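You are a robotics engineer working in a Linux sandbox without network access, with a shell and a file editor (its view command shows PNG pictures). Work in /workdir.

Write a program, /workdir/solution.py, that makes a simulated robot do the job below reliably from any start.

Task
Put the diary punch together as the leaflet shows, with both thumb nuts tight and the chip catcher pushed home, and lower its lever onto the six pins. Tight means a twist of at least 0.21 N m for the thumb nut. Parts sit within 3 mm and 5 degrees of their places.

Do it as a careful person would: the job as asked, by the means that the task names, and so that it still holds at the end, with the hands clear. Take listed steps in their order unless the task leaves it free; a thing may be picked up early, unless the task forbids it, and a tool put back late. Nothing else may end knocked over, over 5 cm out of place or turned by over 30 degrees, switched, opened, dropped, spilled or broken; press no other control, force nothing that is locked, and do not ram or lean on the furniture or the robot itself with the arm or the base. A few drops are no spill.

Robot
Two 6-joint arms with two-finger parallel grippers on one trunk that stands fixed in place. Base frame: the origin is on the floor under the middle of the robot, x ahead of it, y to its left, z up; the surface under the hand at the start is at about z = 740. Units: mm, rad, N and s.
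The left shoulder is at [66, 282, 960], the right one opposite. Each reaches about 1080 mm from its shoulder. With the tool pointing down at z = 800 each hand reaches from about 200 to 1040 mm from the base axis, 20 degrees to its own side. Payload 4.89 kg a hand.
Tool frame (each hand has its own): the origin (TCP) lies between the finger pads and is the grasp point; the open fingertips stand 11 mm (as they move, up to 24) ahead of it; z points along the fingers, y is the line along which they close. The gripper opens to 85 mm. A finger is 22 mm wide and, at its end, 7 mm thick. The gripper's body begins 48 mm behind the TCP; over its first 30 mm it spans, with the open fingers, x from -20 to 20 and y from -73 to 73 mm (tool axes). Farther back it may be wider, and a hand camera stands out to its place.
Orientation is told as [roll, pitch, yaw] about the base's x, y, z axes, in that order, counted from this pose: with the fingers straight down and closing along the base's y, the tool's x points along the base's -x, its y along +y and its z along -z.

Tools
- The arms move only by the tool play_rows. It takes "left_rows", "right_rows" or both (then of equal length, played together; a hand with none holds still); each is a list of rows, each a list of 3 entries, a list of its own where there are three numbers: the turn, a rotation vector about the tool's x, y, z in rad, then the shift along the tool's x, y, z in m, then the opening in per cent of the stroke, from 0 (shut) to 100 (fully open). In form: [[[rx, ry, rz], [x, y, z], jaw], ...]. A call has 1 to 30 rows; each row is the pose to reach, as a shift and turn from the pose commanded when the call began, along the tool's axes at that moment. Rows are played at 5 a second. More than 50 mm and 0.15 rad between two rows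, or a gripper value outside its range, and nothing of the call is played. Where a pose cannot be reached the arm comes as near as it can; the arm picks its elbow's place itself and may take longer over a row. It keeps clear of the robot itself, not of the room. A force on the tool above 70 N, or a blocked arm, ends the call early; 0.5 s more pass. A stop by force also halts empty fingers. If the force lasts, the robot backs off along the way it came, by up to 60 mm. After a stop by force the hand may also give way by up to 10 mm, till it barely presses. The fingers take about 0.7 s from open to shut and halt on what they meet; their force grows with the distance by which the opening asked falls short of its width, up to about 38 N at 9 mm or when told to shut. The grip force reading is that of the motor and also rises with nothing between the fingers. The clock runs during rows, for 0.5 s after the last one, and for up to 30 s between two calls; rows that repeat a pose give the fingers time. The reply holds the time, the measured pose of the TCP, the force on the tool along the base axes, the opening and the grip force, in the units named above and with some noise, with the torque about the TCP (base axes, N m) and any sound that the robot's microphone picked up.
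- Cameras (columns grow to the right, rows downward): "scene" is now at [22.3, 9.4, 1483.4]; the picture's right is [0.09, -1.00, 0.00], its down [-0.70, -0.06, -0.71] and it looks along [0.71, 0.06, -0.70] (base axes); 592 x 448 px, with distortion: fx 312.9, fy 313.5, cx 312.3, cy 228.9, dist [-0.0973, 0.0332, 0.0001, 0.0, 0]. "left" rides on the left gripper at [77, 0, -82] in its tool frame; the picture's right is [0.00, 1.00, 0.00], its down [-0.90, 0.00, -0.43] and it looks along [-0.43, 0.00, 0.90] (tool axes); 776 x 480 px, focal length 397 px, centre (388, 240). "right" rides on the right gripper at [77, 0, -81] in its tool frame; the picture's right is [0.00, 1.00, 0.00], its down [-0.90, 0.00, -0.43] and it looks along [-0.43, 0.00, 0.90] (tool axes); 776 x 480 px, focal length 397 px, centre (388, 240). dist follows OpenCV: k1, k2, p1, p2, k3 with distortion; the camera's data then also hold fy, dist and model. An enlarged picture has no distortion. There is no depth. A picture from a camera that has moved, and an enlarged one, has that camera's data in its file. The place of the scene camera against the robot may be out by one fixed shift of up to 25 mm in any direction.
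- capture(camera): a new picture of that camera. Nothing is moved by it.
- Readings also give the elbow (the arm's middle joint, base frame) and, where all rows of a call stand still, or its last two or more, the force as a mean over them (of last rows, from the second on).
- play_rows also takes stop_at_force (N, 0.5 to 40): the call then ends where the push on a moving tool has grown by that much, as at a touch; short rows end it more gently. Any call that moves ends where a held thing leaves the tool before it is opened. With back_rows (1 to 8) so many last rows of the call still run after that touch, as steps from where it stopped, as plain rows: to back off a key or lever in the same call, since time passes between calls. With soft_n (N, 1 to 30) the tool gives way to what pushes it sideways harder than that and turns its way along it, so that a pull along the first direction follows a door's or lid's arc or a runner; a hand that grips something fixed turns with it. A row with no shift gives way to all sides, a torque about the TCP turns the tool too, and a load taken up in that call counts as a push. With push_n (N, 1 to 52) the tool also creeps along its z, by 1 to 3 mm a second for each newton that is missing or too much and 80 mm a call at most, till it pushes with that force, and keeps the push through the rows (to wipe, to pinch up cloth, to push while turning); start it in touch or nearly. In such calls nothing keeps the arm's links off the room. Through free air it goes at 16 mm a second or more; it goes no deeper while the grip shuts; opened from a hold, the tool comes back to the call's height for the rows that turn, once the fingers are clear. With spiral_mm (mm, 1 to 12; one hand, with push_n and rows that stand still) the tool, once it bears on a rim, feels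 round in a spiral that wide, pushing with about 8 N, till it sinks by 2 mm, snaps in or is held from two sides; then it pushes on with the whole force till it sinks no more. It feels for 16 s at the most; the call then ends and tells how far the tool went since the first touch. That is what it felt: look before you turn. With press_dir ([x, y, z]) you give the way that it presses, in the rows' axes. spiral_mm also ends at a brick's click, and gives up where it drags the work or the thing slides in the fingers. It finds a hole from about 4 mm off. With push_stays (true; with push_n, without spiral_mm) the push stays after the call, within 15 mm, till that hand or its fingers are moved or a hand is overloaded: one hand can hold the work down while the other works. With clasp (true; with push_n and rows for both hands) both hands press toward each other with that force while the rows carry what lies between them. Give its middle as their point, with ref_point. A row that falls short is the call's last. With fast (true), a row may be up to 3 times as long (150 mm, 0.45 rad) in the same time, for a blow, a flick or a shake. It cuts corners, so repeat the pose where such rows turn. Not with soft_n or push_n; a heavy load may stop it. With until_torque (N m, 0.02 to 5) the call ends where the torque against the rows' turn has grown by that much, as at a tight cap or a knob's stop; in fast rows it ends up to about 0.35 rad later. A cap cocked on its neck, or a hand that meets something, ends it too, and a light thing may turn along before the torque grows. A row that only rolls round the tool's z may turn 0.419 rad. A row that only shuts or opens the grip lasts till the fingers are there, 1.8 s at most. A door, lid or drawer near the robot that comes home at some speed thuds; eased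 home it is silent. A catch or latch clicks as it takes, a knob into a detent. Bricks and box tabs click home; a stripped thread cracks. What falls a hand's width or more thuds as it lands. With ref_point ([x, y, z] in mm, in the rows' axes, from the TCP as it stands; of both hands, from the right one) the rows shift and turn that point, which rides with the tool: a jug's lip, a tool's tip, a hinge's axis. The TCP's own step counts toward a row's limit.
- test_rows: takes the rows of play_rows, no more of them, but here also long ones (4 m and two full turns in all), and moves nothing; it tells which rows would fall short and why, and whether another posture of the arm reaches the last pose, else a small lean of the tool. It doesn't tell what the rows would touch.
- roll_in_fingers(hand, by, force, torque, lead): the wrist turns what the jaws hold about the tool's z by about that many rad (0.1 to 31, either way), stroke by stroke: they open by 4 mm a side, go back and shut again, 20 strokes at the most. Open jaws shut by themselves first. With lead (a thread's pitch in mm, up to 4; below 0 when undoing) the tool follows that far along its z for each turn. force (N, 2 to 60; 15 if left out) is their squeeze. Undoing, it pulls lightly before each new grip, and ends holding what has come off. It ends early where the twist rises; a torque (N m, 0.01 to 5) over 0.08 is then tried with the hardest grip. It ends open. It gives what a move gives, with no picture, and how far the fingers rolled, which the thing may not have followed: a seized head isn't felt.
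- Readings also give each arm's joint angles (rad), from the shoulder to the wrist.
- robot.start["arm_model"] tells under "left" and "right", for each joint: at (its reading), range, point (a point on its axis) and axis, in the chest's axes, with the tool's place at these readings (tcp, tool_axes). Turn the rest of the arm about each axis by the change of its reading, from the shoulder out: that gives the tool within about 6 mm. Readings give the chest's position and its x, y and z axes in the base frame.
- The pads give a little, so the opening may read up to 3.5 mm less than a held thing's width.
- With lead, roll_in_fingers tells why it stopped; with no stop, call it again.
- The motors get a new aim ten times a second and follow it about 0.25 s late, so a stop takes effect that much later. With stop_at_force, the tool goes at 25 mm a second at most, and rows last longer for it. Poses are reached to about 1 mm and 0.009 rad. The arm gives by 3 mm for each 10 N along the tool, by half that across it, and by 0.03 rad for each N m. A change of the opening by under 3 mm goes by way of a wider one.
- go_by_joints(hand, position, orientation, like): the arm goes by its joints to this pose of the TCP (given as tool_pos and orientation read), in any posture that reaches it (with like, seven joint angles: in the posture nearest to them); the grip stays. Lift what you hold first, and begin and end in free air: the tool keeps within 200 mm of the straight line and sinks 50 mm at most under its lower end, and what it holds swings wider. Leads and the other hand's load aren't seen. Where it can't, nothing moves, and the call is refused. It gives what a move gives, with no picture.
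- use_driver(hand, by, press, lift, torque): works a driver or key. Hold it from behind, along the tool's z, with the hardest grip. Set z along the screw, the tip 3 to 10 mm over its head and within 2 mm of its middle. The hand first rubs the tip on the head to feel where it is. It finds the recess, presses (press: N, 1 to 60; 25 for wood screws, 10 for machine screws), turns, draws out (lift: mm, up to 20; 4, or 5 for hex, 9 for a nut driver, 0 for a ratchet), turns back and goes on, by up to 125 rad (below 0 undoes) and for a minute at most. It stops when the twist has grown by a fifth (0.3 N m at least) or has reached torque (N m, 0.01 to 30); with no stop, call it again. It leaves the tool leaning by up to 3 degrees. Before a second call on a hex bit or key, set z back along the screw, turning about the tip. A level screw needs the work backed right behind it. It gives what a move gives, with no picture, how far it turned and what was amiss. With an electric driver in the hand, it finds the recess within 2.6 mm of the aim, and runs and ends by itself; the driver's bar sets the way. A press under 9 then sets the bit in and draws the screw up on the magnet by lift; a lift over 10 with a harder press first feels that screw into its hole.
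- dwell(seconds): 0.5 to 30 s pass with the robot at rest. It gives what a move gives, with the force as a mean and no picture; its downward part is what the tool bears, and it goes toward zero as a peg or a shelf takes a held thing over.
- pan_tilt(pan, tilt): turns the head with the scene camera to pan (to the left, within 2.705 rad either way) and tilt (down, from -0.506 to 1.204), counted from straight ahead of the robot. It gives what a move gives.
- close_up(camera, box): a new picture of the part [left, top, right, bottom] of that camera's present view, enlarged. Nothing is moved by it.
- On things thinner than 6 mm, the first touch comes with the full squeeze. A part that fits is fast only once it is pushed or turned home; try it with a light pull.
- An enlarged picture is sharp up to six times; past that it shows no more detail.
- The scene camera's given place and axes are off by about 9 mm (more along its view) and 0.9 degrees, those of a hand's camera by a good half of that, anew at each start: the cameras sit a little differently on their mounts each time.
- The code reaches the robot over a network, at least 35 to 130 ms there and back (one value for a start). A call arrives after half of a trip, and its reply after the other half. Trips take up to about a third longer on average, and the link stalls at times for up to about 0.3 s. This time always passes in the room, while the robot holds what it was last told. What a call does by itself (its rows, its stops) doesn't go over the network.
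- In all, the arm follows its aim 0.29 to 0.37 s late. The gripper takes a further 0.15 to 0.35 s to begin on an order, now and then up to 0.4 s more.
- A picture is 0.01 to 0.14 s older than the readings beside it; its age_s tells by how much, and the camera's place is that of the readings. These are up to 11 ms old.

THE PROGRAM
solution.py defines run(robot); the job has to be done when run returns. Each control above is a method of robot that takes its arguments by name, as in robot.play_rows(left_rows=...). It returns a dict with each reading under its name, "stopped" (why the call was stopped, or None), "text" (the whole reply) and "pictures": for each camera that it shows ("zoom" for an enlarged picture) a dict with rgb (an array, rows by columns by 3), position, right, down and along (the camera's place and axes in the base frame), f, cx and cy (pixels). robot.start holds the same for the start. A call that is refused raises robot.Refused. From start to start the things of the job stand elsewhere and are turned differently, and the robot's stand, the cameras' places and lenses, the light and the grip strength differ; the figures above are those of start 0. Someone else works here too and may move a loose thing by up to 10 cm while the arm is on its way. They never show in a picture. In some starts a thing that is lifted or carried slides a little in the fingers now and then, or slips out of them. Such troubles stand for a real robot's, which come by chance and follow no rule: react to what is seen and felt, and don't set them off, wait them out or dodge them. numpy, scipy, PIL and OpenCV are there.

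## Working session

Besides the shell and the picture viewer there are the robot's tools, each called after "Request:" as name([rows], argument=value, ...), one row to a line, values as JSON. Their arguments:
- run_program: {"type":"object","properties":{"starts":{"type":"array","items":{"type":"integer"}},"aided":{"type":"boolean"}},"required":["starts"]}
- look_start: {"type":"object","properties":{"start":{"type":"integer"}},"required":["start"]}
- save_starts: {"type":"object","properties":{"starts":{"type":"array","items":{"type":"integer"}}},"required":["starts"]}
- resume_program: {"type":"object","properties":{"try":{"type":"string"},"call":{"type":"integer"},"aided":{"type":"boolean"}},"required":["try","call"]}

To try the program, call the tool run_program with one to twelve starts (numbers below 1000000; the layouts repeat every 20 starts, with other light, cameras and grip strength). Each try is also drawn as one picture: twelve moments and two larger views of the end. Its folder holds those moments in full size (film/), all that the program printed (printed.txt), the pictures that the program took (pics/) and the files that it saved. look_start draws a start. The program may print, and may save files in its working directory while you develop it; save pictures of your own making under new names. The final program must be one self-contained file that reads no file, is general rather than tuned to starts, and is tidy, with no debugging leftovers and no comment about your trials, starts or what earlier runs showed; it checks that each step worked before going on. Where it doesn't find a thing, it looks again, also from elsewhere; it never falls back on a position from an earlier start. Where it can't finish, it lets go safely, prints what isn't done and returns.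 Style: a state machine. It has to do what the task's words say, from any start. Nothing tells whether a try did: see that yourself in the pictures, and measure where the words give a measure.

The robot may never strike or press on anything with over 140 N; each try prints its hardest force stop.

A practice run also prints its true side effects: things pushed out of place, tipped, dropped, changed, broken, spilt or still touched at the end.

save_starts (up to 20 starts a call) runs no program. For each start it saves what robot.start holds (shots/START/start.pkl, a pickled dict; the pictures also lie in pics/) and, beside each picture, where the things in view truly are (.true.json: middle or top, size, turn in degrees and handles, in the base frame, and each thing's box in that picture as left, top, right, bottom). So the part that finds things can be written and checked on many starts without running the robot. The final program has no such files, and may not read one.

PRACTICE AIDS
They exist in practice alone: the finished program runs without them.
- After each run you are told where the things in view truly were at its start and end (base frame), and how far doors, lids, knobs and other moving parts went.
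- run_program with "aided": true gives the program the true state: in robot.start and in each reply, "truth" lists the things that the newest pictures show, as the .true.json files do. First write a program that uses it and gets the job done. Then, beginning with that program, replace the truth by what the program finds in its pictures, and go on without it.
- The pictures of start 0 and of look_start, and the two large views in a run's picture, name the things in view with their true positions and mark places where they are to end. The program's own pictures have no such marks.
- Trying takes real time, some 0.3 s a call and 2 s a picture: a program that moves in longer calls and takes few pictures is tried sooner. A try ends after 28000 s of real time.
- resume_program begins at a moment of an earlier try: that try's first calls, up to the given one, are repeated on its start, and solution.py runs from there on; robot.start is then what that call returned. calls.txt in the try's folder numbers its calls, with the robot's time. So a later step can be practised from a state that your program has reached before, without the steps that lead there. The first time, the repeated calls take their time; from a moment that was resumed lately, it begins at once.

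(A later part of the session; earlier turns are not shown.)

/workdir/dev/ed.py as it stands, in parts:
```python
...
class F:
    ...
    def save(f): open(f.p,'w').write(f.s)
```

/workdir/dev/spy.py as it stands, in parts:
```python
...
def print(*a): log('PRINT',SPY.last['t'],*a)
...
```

Request:
run_program(starts=[68,69,70,71,72,73,74,75,76,77,78,79])

```text
start 68: the program ran to its end; ended at 814 s after 392 calls; force stops 0; side effects: none; picture: runs/035_start68/film.png
truly, at the start (base frame, mm): chip catcher middle [693.0, 308.0, 750.0], turned -106.0 degrees; die plate middle [890.0, 290.0, 756.0], turned -90.0 degrees; pin guide middle [803.0, 306.0, 750.0], turned -100.0 degrees; punch pin middle [810.0, -130.0, 768.0], turned -90.0 degrees; punch pin middle [810.0, -170.0, 768.0], turned -90.0 degrees; punch pin middle [810.0, -210.0, 768.0], turned -90.0 degrees; punch pin middle [860.0, -130.0, 768.0], turned -90.0 degrees; punch pin middle [860.0, -170.0, 768.0], turned -90.0 degrees; punch pin middle [860.0, -210.0, 768.0], turned -90.0 degrees; thumb nut middle [606.0, -51.0, 749.0], turned -111.0 degrees; thumb nut middle [714.0, -186.0, 749.0], turned -58.0 degrees
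truly, at the end (base frame, mm): chip catcher middle [796.0, 49.0, 756.0], turned -90.0 degrees; die plate middle [816.0, 50.0, 780.0], turned -90.0 degrees; pin guide middle [815.0, 49.0, 795.0], turned -90.0 degrees; punch pin middle [815.0, 2.0, 812.0], turned -90.0 degrees; punch pin middle [815.0, 78.0, 812.0], turned -91.0 degrees; punch pin middle [815.0, 40.0, 812.0], turned -91.0 degrees; punch pin middle [815.0, 97.0, 812.0], turned -90.0 degrees; punch pin middle [814.0, 59.0, 812.0], turned -82.0 degrees; punch pin middle [814.0, 20.0, 812.0], turned -81.0 degrees; thumb nut middle [815.0, 128.0, 814.0], turned -160.0 degrees; thumb nut middle [815.0, -28.0, 814.0], turned -82.0 degrees
truly, parts that move: diary punch lever turns from 0 (shut) to 125 (open) degrees: 125 at the start, -0 to 125 on the way, -0 at the end
Setback in "set the thumb nuts on the studs": the thumb nut is no longer where it was seen.
The punch is together and its lever is down.

start 69: the program ran to its end; ended at 783 s after 385 calls; force stops 0; side effects: none; picture: runs/035_start69/film.png
truly, at the start (base frame, mm): chip catcher middle [699.0, 251.0, 750.0], turned -86.0 degrees; die plate middle [890.0, 290.0, 756.0], turned -90.0 degrees; pin guide middle [815.0, 317.0, 750.0], turned -97.0 degrees; punch pin middle [810.0, -130.0, 768.0], turned -90.0 degrees; punch pin middle [810.0, -170.0, 768.0], turned -90.0 degrees; punch pin middle [810.0, -210.0, 768.0], turned -90.0 degrees; punch pin middle [860.0, -130.0, 768.0], turned -90.0 degrees; punch pin middle [860.0, -170.0, 768.0], turned -90.0 degrees; punch pin middle [860.0, -210.0, 768.0], turned -90.0 degrees; thumb nut middle [634.0, -5.0, 749.0], turned -83.0 degrees; thumb nut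 middle [739.0, -261.0, 749.0], turned -59.0 degrees; diary punch lever middle [940.0, 50.0, 927.0], turned to 125.0 degrees (shut 0.0, open 125.0)
truly, at the end (base frame, mm): chip catcher middle [796.0, 50.0, 756.0], turned -90.0 degrees; die plate middle [815.0, 50.0, 780.0], turned -90.0 degrees; pin guide middle [816.0, 50.0, 795.0], turned -90.0 degrees; punch pin middle [816.0, 97.0, 812.0], turned -91.0 degrees; punch pin middle [816.0, 59.0, 812.0], turned -80.0 degrees; punch pin middle [815.0, 21.0, 812.0], turned -80.0 degrees; punch pin middle [815.0, 78.0, 812.0], turned -91.0 degrees; punch pin middle [815.0, 40.0, 812.0], turned -90.0 degrees; punch pin middle [815.0, 2.0, 812.0], turned -90.0 degrees; thumb nut middle [815.0, -28.0, 814.0], turned -114.0 degrees; thumb nut middle [815.0, 128.0, 814.0], turned -90.0 degrees
truly, parts that move: diary punch lever turns from 0 (shut) to 125 (open) degrees: 125 at the start, -0 to 125 on the way, -0 at the end
The punch is together and its lever is down.

start 70: the program ran to its end; ended at 739 s after 365 calls; force stops 0; side effects: none; picture: runs/035_start70/film.png
truly, at the start (base frame, mm): chip catcher middle [676.0, 263.0, 750.0], turned -111.0 degrees; die plate middle [890.0, 290.0, 756.0], turned -90.0 degrees; pin guide middle [829.0, 329.0, 750.0], turned -89.0 degrees; punch pin middle [810.0, -130.0, 768.0], turned -90.0 degrees; punch pin middle [810.0, -170.0, 768.0], turned -90.0 degrees; punch pin middle [810.0, -210.0, 768.0], turned -90.0 degrees; punch pin middle [860.0, -130.0, 768.0], turned -90.0 degrees; punch pin middle [860.0, -170.0, 768.0], turned -90.0 degrees; punch pin middle [860.0, -210.0, 768.0], turned -90.0 degrees; thumb nut middle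 [672.0, -106.0, 749.0], turned -85.0 degrees; thumb nut middle [744.0, -232.0, 749.0], turned -86.0 degrees; diary punch lever middle [940.0, 50.0, 927.0], turned to 125.0 degrees (shut 0.0, open 125.0)
truly, at the end (base frame, mm): chip catcher middle [796.0, 50.0, 756.0], turned -90.0 degrees; die plate middle [816.0, 50.0, 780.0], turned -90.0 degrees; pin guide middle [815.0, 49.0, 795.0], turned -90.0 degrees; punch pin middle [815.0, 97.0, 812.0], turned -90.0 degrees; punch pin middle [815.0, 59.0, 812.0], turned -90.0 degrees; punch pin middle [815.0, 21.0, 812.0], turned -91.0 degrees; punch pin middle [816.0, 78.0, 812.0], turned -90.0 degrees; punch pin middle [815.0, 40.0, 812.0], turned -90.0 degrees; punch pin middle [815.0, 2.0, 812.0], turned -90.0 degrees; thumb nut middle [815.0, -28.0, 814.0], turned -106.0 degrees; thumb nut middle [815.0, 128.0, 814.0], turned -110.0 degrees
truly, parts that move: diary punch lever turns from 0 (shut) to 125 (open) degrees: 125 at the start, -0 to 125 on the way, -0 at the end
The punch is together and its lever is down.

start 71: the program ran to its end; ended at 710 s after 375 calls; force stops 0; side effects: none; picture: runs/035_start71/film.png
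truly, at the start (base frame, mm): chip catcher middle [677.0, 279.0, 750.0], turned -107.0 degrees; die plate middle [890.0, 290.0, 756.0], turned -90.0 degrees; pin guide middle [791.0, 279.0, 750.0], turned -102.0 degrees; punch pin middle [810.0, -130.0, 768.0], turned -90.0 degrees; punch pin middle [810.0, -170.0, 768.0], turned -90.0 degrees; punch pin middle [810.0, -210.0, 768.0], turned -90.0 degrees; punch pin middle [860.0, -130.0, 768.0], turned -90.0 degrees; punch pin middle [860.0, -170.0, 768.0], turned -90.0 degrees; punch pin middle [860.0, -210.0, 768.0], turned -90.0 degrees; thumb nut middle [764.0, -197.0, 749.0], turned -119.0 degrees; thumb nut middle [711.0, -225.0, 749.0], turned -103.0 degrees
truly, at the end (base frame, mm): chip catcher middle [796.0, 49.0, 756.0], turned -90.0 degrees; die plate middle [816.0, 50.0, 780.0], turned -90.0 degrees; pin guide middle [815.0, 49.0, 795.0], turned -90.0 degrees; punch pin middle [815.0, 97.0, 812.0], turned -90.0 degrees; punch pin middle [814.0, 59.0, 812.0], turned -90.0 degrees; punch pin middle [815.0, 21.0, 812.0], turned -90.0 degrees; punch pin middle [815.0, 78.0, 812.0], turned -90.0 degrees; punch pin middle [815.0, 40.0, 812.0], turned -82.0 degrees; punch pin middle [815.0, 2.0, 812.0], turned -90.0 degrees; thumb nut middle [815.0, -28.0, 814.0], turned -121.0 degrees; thumb nut middle [815.0, 128.0, 814.0], turned -133.0 degrees
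truly, parts that move: diary punch lever turns from 0 (shut) to 125 (open) degrees: 125 at the start, -0 to 125 on the way, -0 at the end
The punch is together and its lever is down.

start 72: the program ran to its end; ended at 812 s after 385 calls; force stops 0; side effects: none; picture: runs/035_start72/film.png
truly, at the start (base frame, mm): chip catcher middle [682.0, 266.0, 750.0], turned -69.0 degrees; die plate middle [890.0, 290.0, 756.0], turned -90.0 degrees; pin guide middle [804.0, 332.0, 750.0], turned -79.0 degrees; punch pin middle [810.0, -130.0, 768.0], turned -90.0 degrees; punch pin middle [810.0, -170.0, 768.0], turned -90.0 degrees; punch pin middle [810.0, -210.0, 768.0], turned -90.0 degrees; punch pin middle [860.0, -130.0, 768.0], turned -90.0 degrees; punch pin middle [860.0, -170.0, 768.0], turned -90.0 degrees; punch pin middle [860.0, -210.0, 768.0], turned -90.0 degrees; thumb nut middle [770.0, -146.0, 749.0], turned -89.0 degrees; thumb nut middle [767.0, -214.0, 749.0], turned -127.0 degrees; diary punch lever middle [940.0, 50.0, 927.0], turned to 125.0 degrees (shut 0.0, open 125.0)
truly, at the end (base frame, mm): chip catcher middle [796.0, 49.0, 756.0], turned -90.0 degrees; die plate middle [815.0, 50.0, 780.0], turned -90.0 degrees; pin guide middle [816.0, 49.0, 795.0], turned -90.0 degrees; punch pin middle [815.0, 96.0, 812.0], turned -83.0 degrees; punch pin middle [815.0, 58.0, 812.0], turned -82.0 degrees; punch pin middle [816.0, 21.0, 812.0], turned -90.0 degrees; punch pin middle [815.0, 77.0, 812.0], turned -99.0 degrees; punch pin middle [815.0, 40.0, 812.0], turned -89.0 degrees; punch pin middle [815.0, 2.0, 812.0], turned -89.0 degrees; thumb nut middle [815.0, -28.0, 814.0], turned -93.0 degrees; thumb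 nut middle [815.0, 128.0, 814.0], turned -122.0 degrees
truly, parts that move: diary punch lever turns from 0 (shut) to 125 (open) degrees: 125 at the start, -0 to 125 on the way, -0 at the end
The punch is together and its lever is down.

start 73: the program ran to its end; ended at 832 s after 393 calls; force stops 0; side effects: none; picture: runs/035_start73/film.png
truly, at the start (base frame, mm): chip catcher middle [688.0, 305.0, 750.0], turned -111.0 degrees; die plate middle [890.0, 290.0, 756.0], turned -90.0 degrees; pin guide middle [827.0, 330.0, 750.0], turned -91.0 degrees; punch pin middle [810.0, -130.0, 768.0], turned -90.0 degrees; punch pin middle [810.0, -170.0, 768.0], turned -90.0 degrees; punch pin middle [810.0, -210.0, 768.0], turned -90.0 degrees; punch pin middle [860.0, -130.0, 768.0], turned -90.0 degrees; punch pin middle [860.0, -170.0, 768.0], turned -90.0 degrees; punch pin middle [860.0, -210.0, 768.0], turned -90.0 degrees; thumb nut middle [770.0, -160.0, 749.0], turned -84.0 degrees; thumb nut middle [727.0, -216.0, 749.0], turned -88.0 degrees
truly, at the end (base frame, mm): chip catcher middle [796.0, 50.0, 756.0], turned -90.0 degrees; die plate middle [815.0, 49.0, 780.0], turned -90.0 degrees; pin guide middle [814.0, 49.0, 795.0], turned -90.0 degrees; punch pin middle [815.0, 96.0, 812.0], turned -89.0 degrees; punch pin middle [814.0, 78.0, 812.0], turned -90.0 degrees; punch pin middle [814.0, 40.0, 812.0], turned -90.0 degrees; punch pin middle [814.0, 2.0, 812.0], turned -81.0 degrees; punch pin middle [815.0, 59.0, 812.0], turned -84.0 degrees; punch pin middle [815.0, 21.0, 812.0], turned -90.0 degrees; thumb nut middle [815.0, -28.0, 814.0], turned -81.0 degrees; thumb nut middle [815.0, 128.0, 814.0],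 turned -110.0 degrees
truly, parts that move: diary punch lever turns from 0 (shut) to 125 (open) degrees: 125 at the start, -0 to 125 on the way, -0 at the end
Setback in "push the chip catcher home": the fingers met something on the way to the chip catcher.
The punch is together and its lever is down.

start 74: the program ran to its end; ended at 744 s after 381 calls; force stops 0; side effects: none; picture: runs/035_start74/film.png
truly, at the start (base frame, mm): chip catcher middle [646.0, 281.0, 750.0], turned -86.0 degrees; die plate middle [893.0, 294.0, 756.0], turned -90.0 degrees; pin guide middle [815.0, 296.0, 750.0], turned -98.0 degrees; punch pin middle [810.0, -130.0, 768.0], turned -90.0 degrees; punch pin middle [810.0, -170.0, 768.0], turned -90.0 degrees; punch pin middle [810.0, -210.0, 768.0], turned -90.0 degrees; punch pin middle [860.0, -130.0, 768.0], turned -90.0 degrees; punch pin middle [860.0, -170.0, 768.0], turned -90.0 degrees; punch pin middle [860.0, -210.0, 768.0], turned -90.0 degrees; thumb nut middle [647.0, -142.0, 749.0], turned -72.0 degrees; thumb nut middle [733.0, -248.0, 749.0], turned -86.0 degrees; diary punch lever middle [940.0, 50.0, 927.0], turned to 125.0 degrees (shut 0.0, open 125.0)
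truly, at the end (base frame, mm): chip catcher middle [796.0, 50.0, 756.0], turned -90.0 degrees; die plate middle [815.0, 49.0, 780.0], turned -90.0 degrees; pin guide middle [815.0, 50.0, 795.0], turned -90.0 degrees; punch pin middle [816.0, 98.0, 812.0], turned -91.0 degrees; punch pin middle [815.0, 60.0, 812.0], turned -90.0 degrees; punch pin middle [815.0, 21.0, 812.0], turned -90.0 degrees; punch pin middle [815.0, 79.0, 812.0], turned -90.0 degrees; punch pin middle [816.0, 40.0, 812.0], turned -83.0 degrees; punch pin middle [815.0, 2.0, 812.0], turned -90.0 degrees; thumb nut middle [815.0, -28.0, 814.0], turned -104.0 degrees; thumb nut middle [815.0, 128.0, 814.0], turned -115.0 degrees
truly, parts that move: diary punch lever turns from 0 (shut) to 125 (open) degrees: 125 at the start, -0 to 125 on the way, -0 at the end
The punch is together and its lever is down.

start 75: the program ran to its end; ended at 760 s after 376 calls; force stops 0; side effects: none; picture: runs/035_start75/film.png
truly, at the start (base frame, mm): chip catcher middle [661.0, 275.0, 750.0], turned -105.0 degrees; die plate middle [890.0, 290.0, 756.0], turned -90.0 degrees; pin guide middle [786.0, 311.0, 750.0], turned -81.0 degrees; punch pin middle [810.0, -130.0, 768.0], turned -90.0 degrees; punch pin middle [810.0, -170.0, 768.0], turned -90.0 degrees; punch pin middle [810.0, -210.0, 768.0], turned -90.0 degrees; punch pin middle [860.0, -130.0, 768.0], turned -90.0 degrees; punch pin middle [860.0, -170.0, 768.0], turned -90.0 degrees; punch pin middle [860.0, -210.0, 768.0], turned -90.0 degrees; thumb nut middle [631.0, -61.0, 749.0], turned -80.0 degrees; thumb nut middle [677.0, -143.0, 749.0], turned -78.0 degrees; diary punch lever middle [940.0,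 50.0, 927.0], turned to 125.0 degrees (shut 0.0, open 125.0)
truly, at the end (base frame, mm): chip catcher middle [796.0, 50.0, 756.0], turned -90.0 degrees; die plate middle [815.0, 49.0, 780.0], turned -90.0 degrees; pin guide middle [815.0, 49.0, 795.0], turned -90.0 degrees; punch pin middle [816.0, 96.0, 812.0], turned -89.0 degrees; punch pin middle [815.0, 59.0, 812.0], turned -89.0 degrees; punch pin middle [815.0, 21.0, 812.0], turned -90.0 degrees; punch pin middle [815.0, 78.0, 812.0], turned -90.0 degrees; punch pin middle [815.0, 40.0, 812.0], turned -90.0 degrees; punch pin middle [816.0, 2.0, 812.0], turned -90.0 degrees; thumb nut middle [815.0, -28.0, 814.0], turned -114.0 degrees; thumb nut middle [815.0, 128.0, 814.0], turned -104.0 degrees
truly, parts that move: diary punch lever turns from 0 (shut) to 125 (open) degrees: 125 at the start, -0 to 125 on the way, -0 at the end
Setback in "push the chip catcher home": the chip catcher is no longer where it was seen.
The punch is together and its lever is down.

start 76: the program ran to its end; ended at 748 s after 372 calls; force stops 0; side effects: none; picture: runs/035_start76/film.png
truly, at the start (base frame, mm): chip catcher middle [654.0, 270.0, 750.0], turned -107.0 degrees; die plate middle [890.0, 290.0, 756.0], turned -90.0 degrees; pin guide middle [799.0, 337.0, 750.0], turned -102.0 degrees; punch pin middle [810.0, -130.0, 768.0], turned -90.0 degrees; punch pin middle [810.0, -170.0, 768.0], turned -90.0 degrees; punch pin middle [810.0, -210.0, 768.0], turned -90.0 degrees; punch pin middle [860.0, -130.0, 768.0], turned -90.0 degrees; punch pin middle [860.0, -170.0, 768.0], turned -90.0 degrees; punch pin middle [860.0, -210.0, 768.0], turned -90.0 degrees; thumb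 nut middle [751.0, -129.0, 749.0], turned -104.0 degrees; thumb nut middle [764.0, -243.0, 749.0], turned -119.0 degrees
truly, at the end (base frame, mm): chip catcher middle [796.0, 49.0, 756.0], turned -90.0 degrees; die plate middle [815.0, 50.0, 780.0], turned -90.0 degrees; pin guide middle [815.0, 49.0, 795.0], turned -90.0 degrees; punch pin middle [815.0, 97.0, 812.0], turned -90.0 degrees; punch pin middle [816.0, 58.0, 812.0], turned -81.0 degrees; punch pin middle [815.0, 20.0, 812.0], turned -89.0 degrees; punch pin middle [815.0, 78.0, 812.0], turned -89.0 degrees; punch pin middle [815.0, 39.0, 812.0], turned -90.0 degrees; punch pin middle [815.0, 1.0, 812.0], turned -90.0 degrees; thumb nut middle [815.0, -28.0, 814.0], turned -137.0 degrees; thumb nut middle [815.0, 128.0, 814.0], turned -148.0 degrees
truly, parts that move: diary punch lever turns from 0 (shut) to 125 (open) degrees: 125 at the start, -0 to 125 on the way, -0 at the end
The punch is together and its lever is down.

start 77: the program ran to its end; ended at 821 s after 393 calls; force stops 0; side effects: none; picture: runs/035_start77/film.png
truly, at the start (base frame, mm): chip catcher middle [660.0, 266.0, 750.0], turned -91.0 degrees; die plate middle [890.0, 290.0, 756.0], turned -90.0 degrees; pin guide middle [815.0, 292.0, 750.0], turned -97.0 degrees; punch pin middle [810.0, -130.0, 768.0], turned -90.0 degrees; punch pin middle [810.0, -170.0, 768.0], turned -90.0 degrees; punch pin middle [810.0, -210.0, 768.0], turned -90.0 degrees; punch pin middle [860.0, -130.0, 768.0], turned -90.0 degrees; punch pin middle [860.0, -170.0, 768.0], turned -90.0 degrees; punch pin middle [860.0, -210.0, 768.0], turned -90.0 degrees; thumb nut middle [638.0, -26.0, 749.0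], turned -121.0 degrees; thumb nut middle [741.0, -111.0, 749.0], turned -93.0 degrees; diary punch lever middle [940.0, 50.0, 927.0], turned to 125.0 degrees (shut 0.0, open 125.0)
truly, at the end (base frame, mm): chip catcher middle [795.0, 50.0, 756.0], turned -90.0 degrees; die plate middle [815.0, 50.0, 780.0], turned -90.0 degrees; pin guide middle [815.0, 49.0, 795.0], turned -90.0 degrees; punch pin middle [815.0, 97.0, 812.0], turned -84.0 degrees; punch pin middle [815.0, 59.0, 812.0], turned -90.0 degrees; punch pin middle [815.0, 39.0, 812.0], turned -83.0 degrees; punch pin middle [816.0, 77.0, 812.0], turned -81.0 degrees; punch pin middle [815.0, 2.0, 812.0], turned -100.0 degrees; punch pin middle [815.0, 21.0, 812.0], turned -97.0 degrees; thumb nut middle [815.0, 128.0, 814.0], turned -156.0 degrees; thumb nut middle [815.0, -28.0, 814.0], turned -117.0 degrees
truly, parts that move: diary punch lever turns from 0 (shut) to 125 (open) degrees: 125 at the start, -0 to 125 on the way, -0 at the end
Setback in "put the pins in": the part slipped out of the fingers.
The punch is together and its lever is down.

start 78: the program ran to its end; ended at 797 s after 397 calls; force stops 0; side effects: none; picture: runs/035_start78/film.png
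truly, at the start (base frame, mm): chip catcher middle [691.0, 288.0, 750.0], turned -79.0 degrees; die plate middle [890.0, 290.0, 756.0], turned -90.0 degrees; pin guide middle [813.0, 266.0, 750.0], turned -77.0 degrees; punch pin middle [810.0, -130.0, 768.0], turned -90.0 degrees; punch pin middle [810.0, -170.0, 768.0], turned -90.0 degrees; punch pin middle [810.0, -210.0, 768.0], turned -90.0 degrees; punch pin middle [860.0, -130.0, 768.0], turned -90.0 degrees; punch pin middle [860.0, -170.0, 768.0], turned -90.0 degrees; punch pin middle [860.0, -210.0, 768.0], turned -90.0 degrees; thumb nut middle [699.0, -95.0, 749.0], turned -110.0 degrees; thumb nut middle [670.0, -201.0, 749.0], turned -123.0 degrees; diary punch lever middle [940.0, 50.0, 927.0], turned to 125.0 degrees (shut 0.0, open 125.0)
truly, at the end (base frame, mm): chip catcher middle [796.0, 50.0, 756.0], turned -90.0 degrees; die plate middle [815.0, 51.0, 780.0], turned -90.0 degrees; pin guide middle [815.0, 50.0, 795.0], turned -90.0 degrees; punch pin middle [815.0, 97.0, 812.0], turned -82.0 degrees; punch pin middle [815.0, 60.0, 812.0], turned -90.0 degrees; punch pin middle [815.0, 22.0, 812.0], turned -90.0 degrees; punch pin middle [815.0, 79.0, 812.0], turned -90.0 degrees; punch pin middle [816.0, 40.0, 812.0], turned -90.0 degrees; punch pin middle [815.0, 3.0, 812.0], turned -91.0 degrees; thumb nut middle [815.0, -28.0, 814.0], turned -133.0 degrees; thumb nut middle [815.0, 128.0, 814.0], turned -151.0 degrees
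truly, parts that move: diary punch lever turns from 0 (shut) to 125 (open) degrees: 125 at the start, -0 to 125 on the way, -0 at the end
Setback in "push the chip catcher home": the chip catcher is no longer where it was seen.
The punch is together and its lever is down.

start 79: the program ran to its end; ended at 829 s after 403 calls; force stops 0; side effects: none; picture: runs/035_start79/film.png
truly, at the start (base frame, mm): chip catcher middle [678.0, 288.0, 750.0], turned -91.0 degrees; die plate middle [890.0, 290.0, 756.0], turned -90.0 degrees; pin guide middle [778.0, 332.0, 750.0], turned -88.0 degrees; punch pin middle [810.0, -130.0, 768.0], turned -90.0 degrees; punch pin middle [810.0, -170.0, 768.0], turned -90.0 degrees; punch pin middle [810.0, -210.0, 768.0], turned -90.0 degrees; punch pin middle [860.0, -130.0, 768.0], turned -90.0 degrees; punch pin middle [860.0, -170.0, 768.0], turned -90.0 degrees; punch pin middle [860.0, -210.0, 768.0], turned -90.0 degrees; thumb nut middle [610.0, -87.0, 749.0], turned -78.0 degrees; thumb nut middle [732.0, -94.0, 749.0], turned -111.0 degrees
truly, at the end (base frame, mm): chip catcher middle [796.0, 49.0, 756.0], turned -90.0 degrees; die plate middle [815.0, 49.0, 780.0], turned -90.0 degrees; pin guide middle [816.0, 49.0, 795.0], turned -90.0 degrees; punch pin middle [815.0, 96.0, 812.0], turned -87.0 degrees; punch pin middle [815.0, 59.0, 812.0], turned -90.0 degrees; punch pin middle [815.0, 20.0, 812.0], turned -91.0 degrees; punch pin middle [815.0, 78.0, 812.0], turned -90.0 degrees; punch pin middle [815.0, 39.0, 812.0], turned -79.0 degrees; punch pin middle [815.0, 2.0, 812.0], turned -90.0 degrees; thumb nut middle [815.0, 128.0, 814.0], turned -103.0 degrees; thumb nut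 middle [815.0, -28.0, 814.0], turned -133.0 degrees
truly, parts that move: diary punch lever turns from 0 (shut) to 125 (open) degrees: 125 at the start, -0 to 125 on the way, -0 at the end
The punch is together and its lever is down.
```

View /workdir/runs/035_start73/film.png

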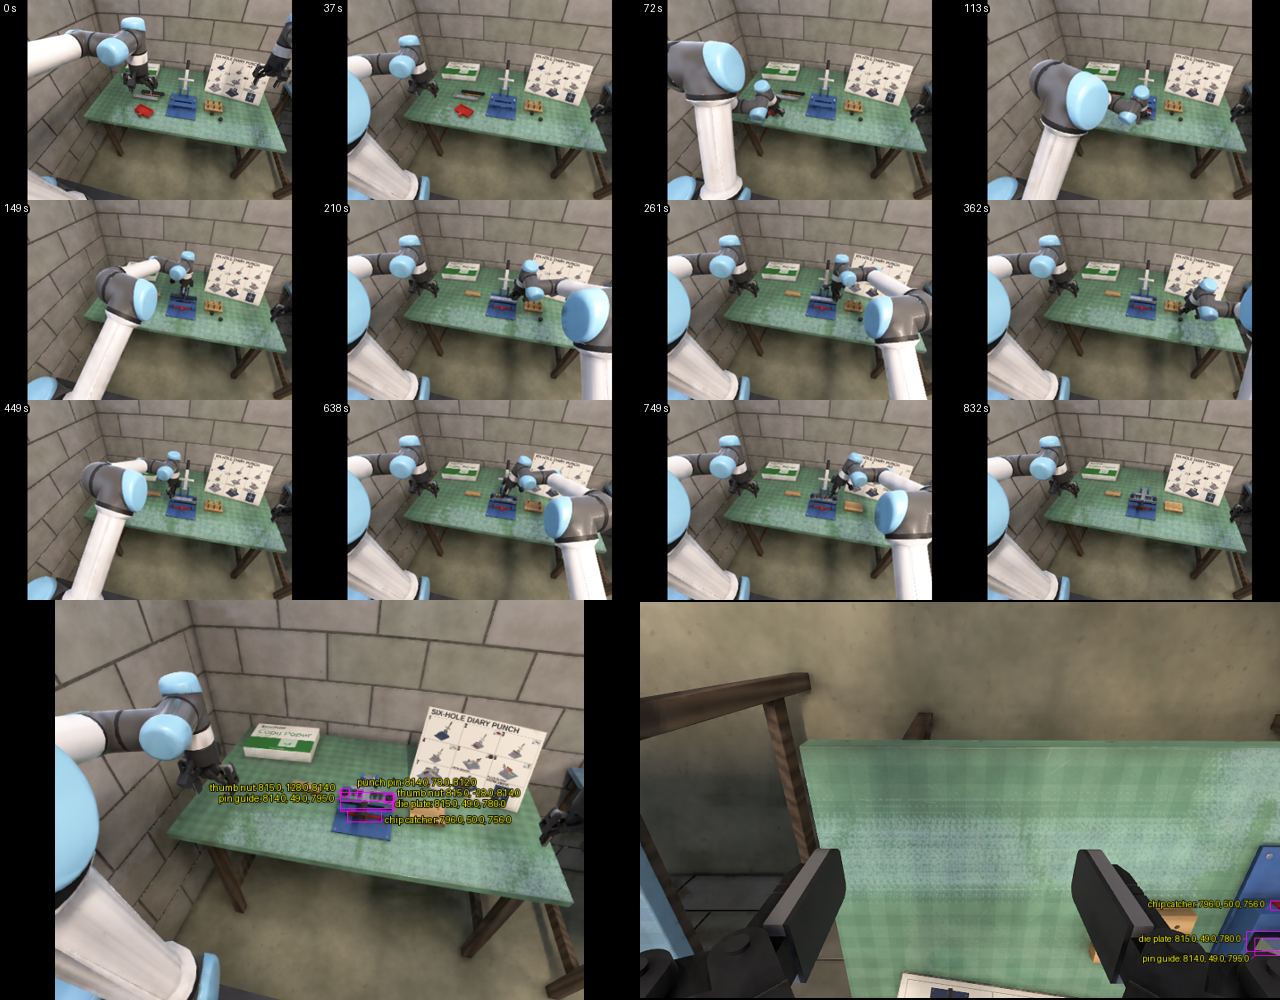

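```bash
cd /workdir; for d in runs/035_*; do n=$(basename $d); mkdir -p data/$n; cp -r $d/* data/$n/ 2>/dev/null; done; sed -n 24,42p data/035_start73/calls.txt | cut -c1-200; ls data/035_start73/pics | sort -n | sed -n 12,22p
```

```text
24 58.3 s capture
25 66.6 s play_rows
26 66.7 s close_up
27 68.1 s play_rows
28 70.6 s play_rows
29 72.3 s play_rows
30 74.0 s play_rows
31 77.4 s play_rows
32 77.5 s capture
33 82.3 s play_rows
34 82.4 s close_up
35 86.0 s play_rows
36 86.1 s close_up
37 89.9 s play_rows
38 90.0 s close_up
39 94.3 s play_rows
40 94.4 s close_up
41 95.8 s play_rows
42 98.6 s play_rows
009_right.png
012_right.json
012_right.png
014_right.json
014_right.png
017_right.json
017_right.png
021_left.json
021_left.png
024_left.json
024_left.png
```

```bash
cd /workdir; python3 - <<'EOF'
from PIL import Image
import glob
fs=[glob.glob('data/035_start73/pics/%03d_*.png'%n)[0] for n in (24,26,32,40)]
W=Image.new('RGB',(4*388,240))
for i,f in enumerate(fs): W.paste(Image.open(f).convert('RGB').resize((388,240)),(388*i,0))
W.save('/tmp/m.png')
EOF
```

```text
Traceback (most recent call last):
  File "<stdin>", line 3, in <module>
IndexError: list index out of range
```

View /tmp/m.png

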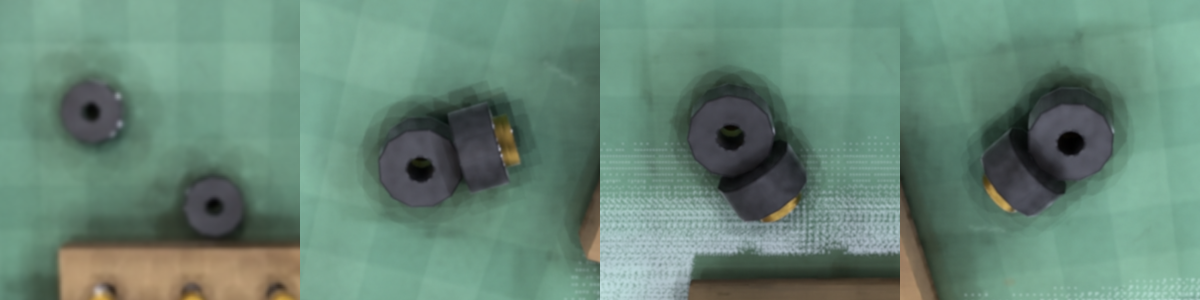

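```bash
cd /workdir; ls data/035_start73/pics/*.png | xargs -n1 basename | sort -n | sed -n 11,22p | tr '\n' ' '; python3 - <<'EOF'
from PIL import Image
import glob,os
fs=[f for f in sorted(glob.glob('data/035_start73/pics/*.png')) if not os.path.basename(f).startswith('000')]
fs=[fs[i] for i in (10,11,12,16)]; print(fs)
W=Image.new('RGB',(4*388,240))
for i,f in enumerate(fs): W.paste(Image.open(f).convert('RGB').resize((388,240)),(388*i,0))
W.save('/tmp/m.png')
EOF
```

```text
024_left.png 026_left.png 029_left.png 031_left.png 034_zoom.png 042_left.png 044_zoom.png 047_zoom.png 049_zoom.png 052_zoom.png 055_zoom.png 061_zoom.png ['data/035_start73/pics/031_left.png', 'data/035_start73/pics/034_zoom.png', 'data/035_start73/pics/042_left.png', 'data/035_start73/pics/052_zoom.png']
```

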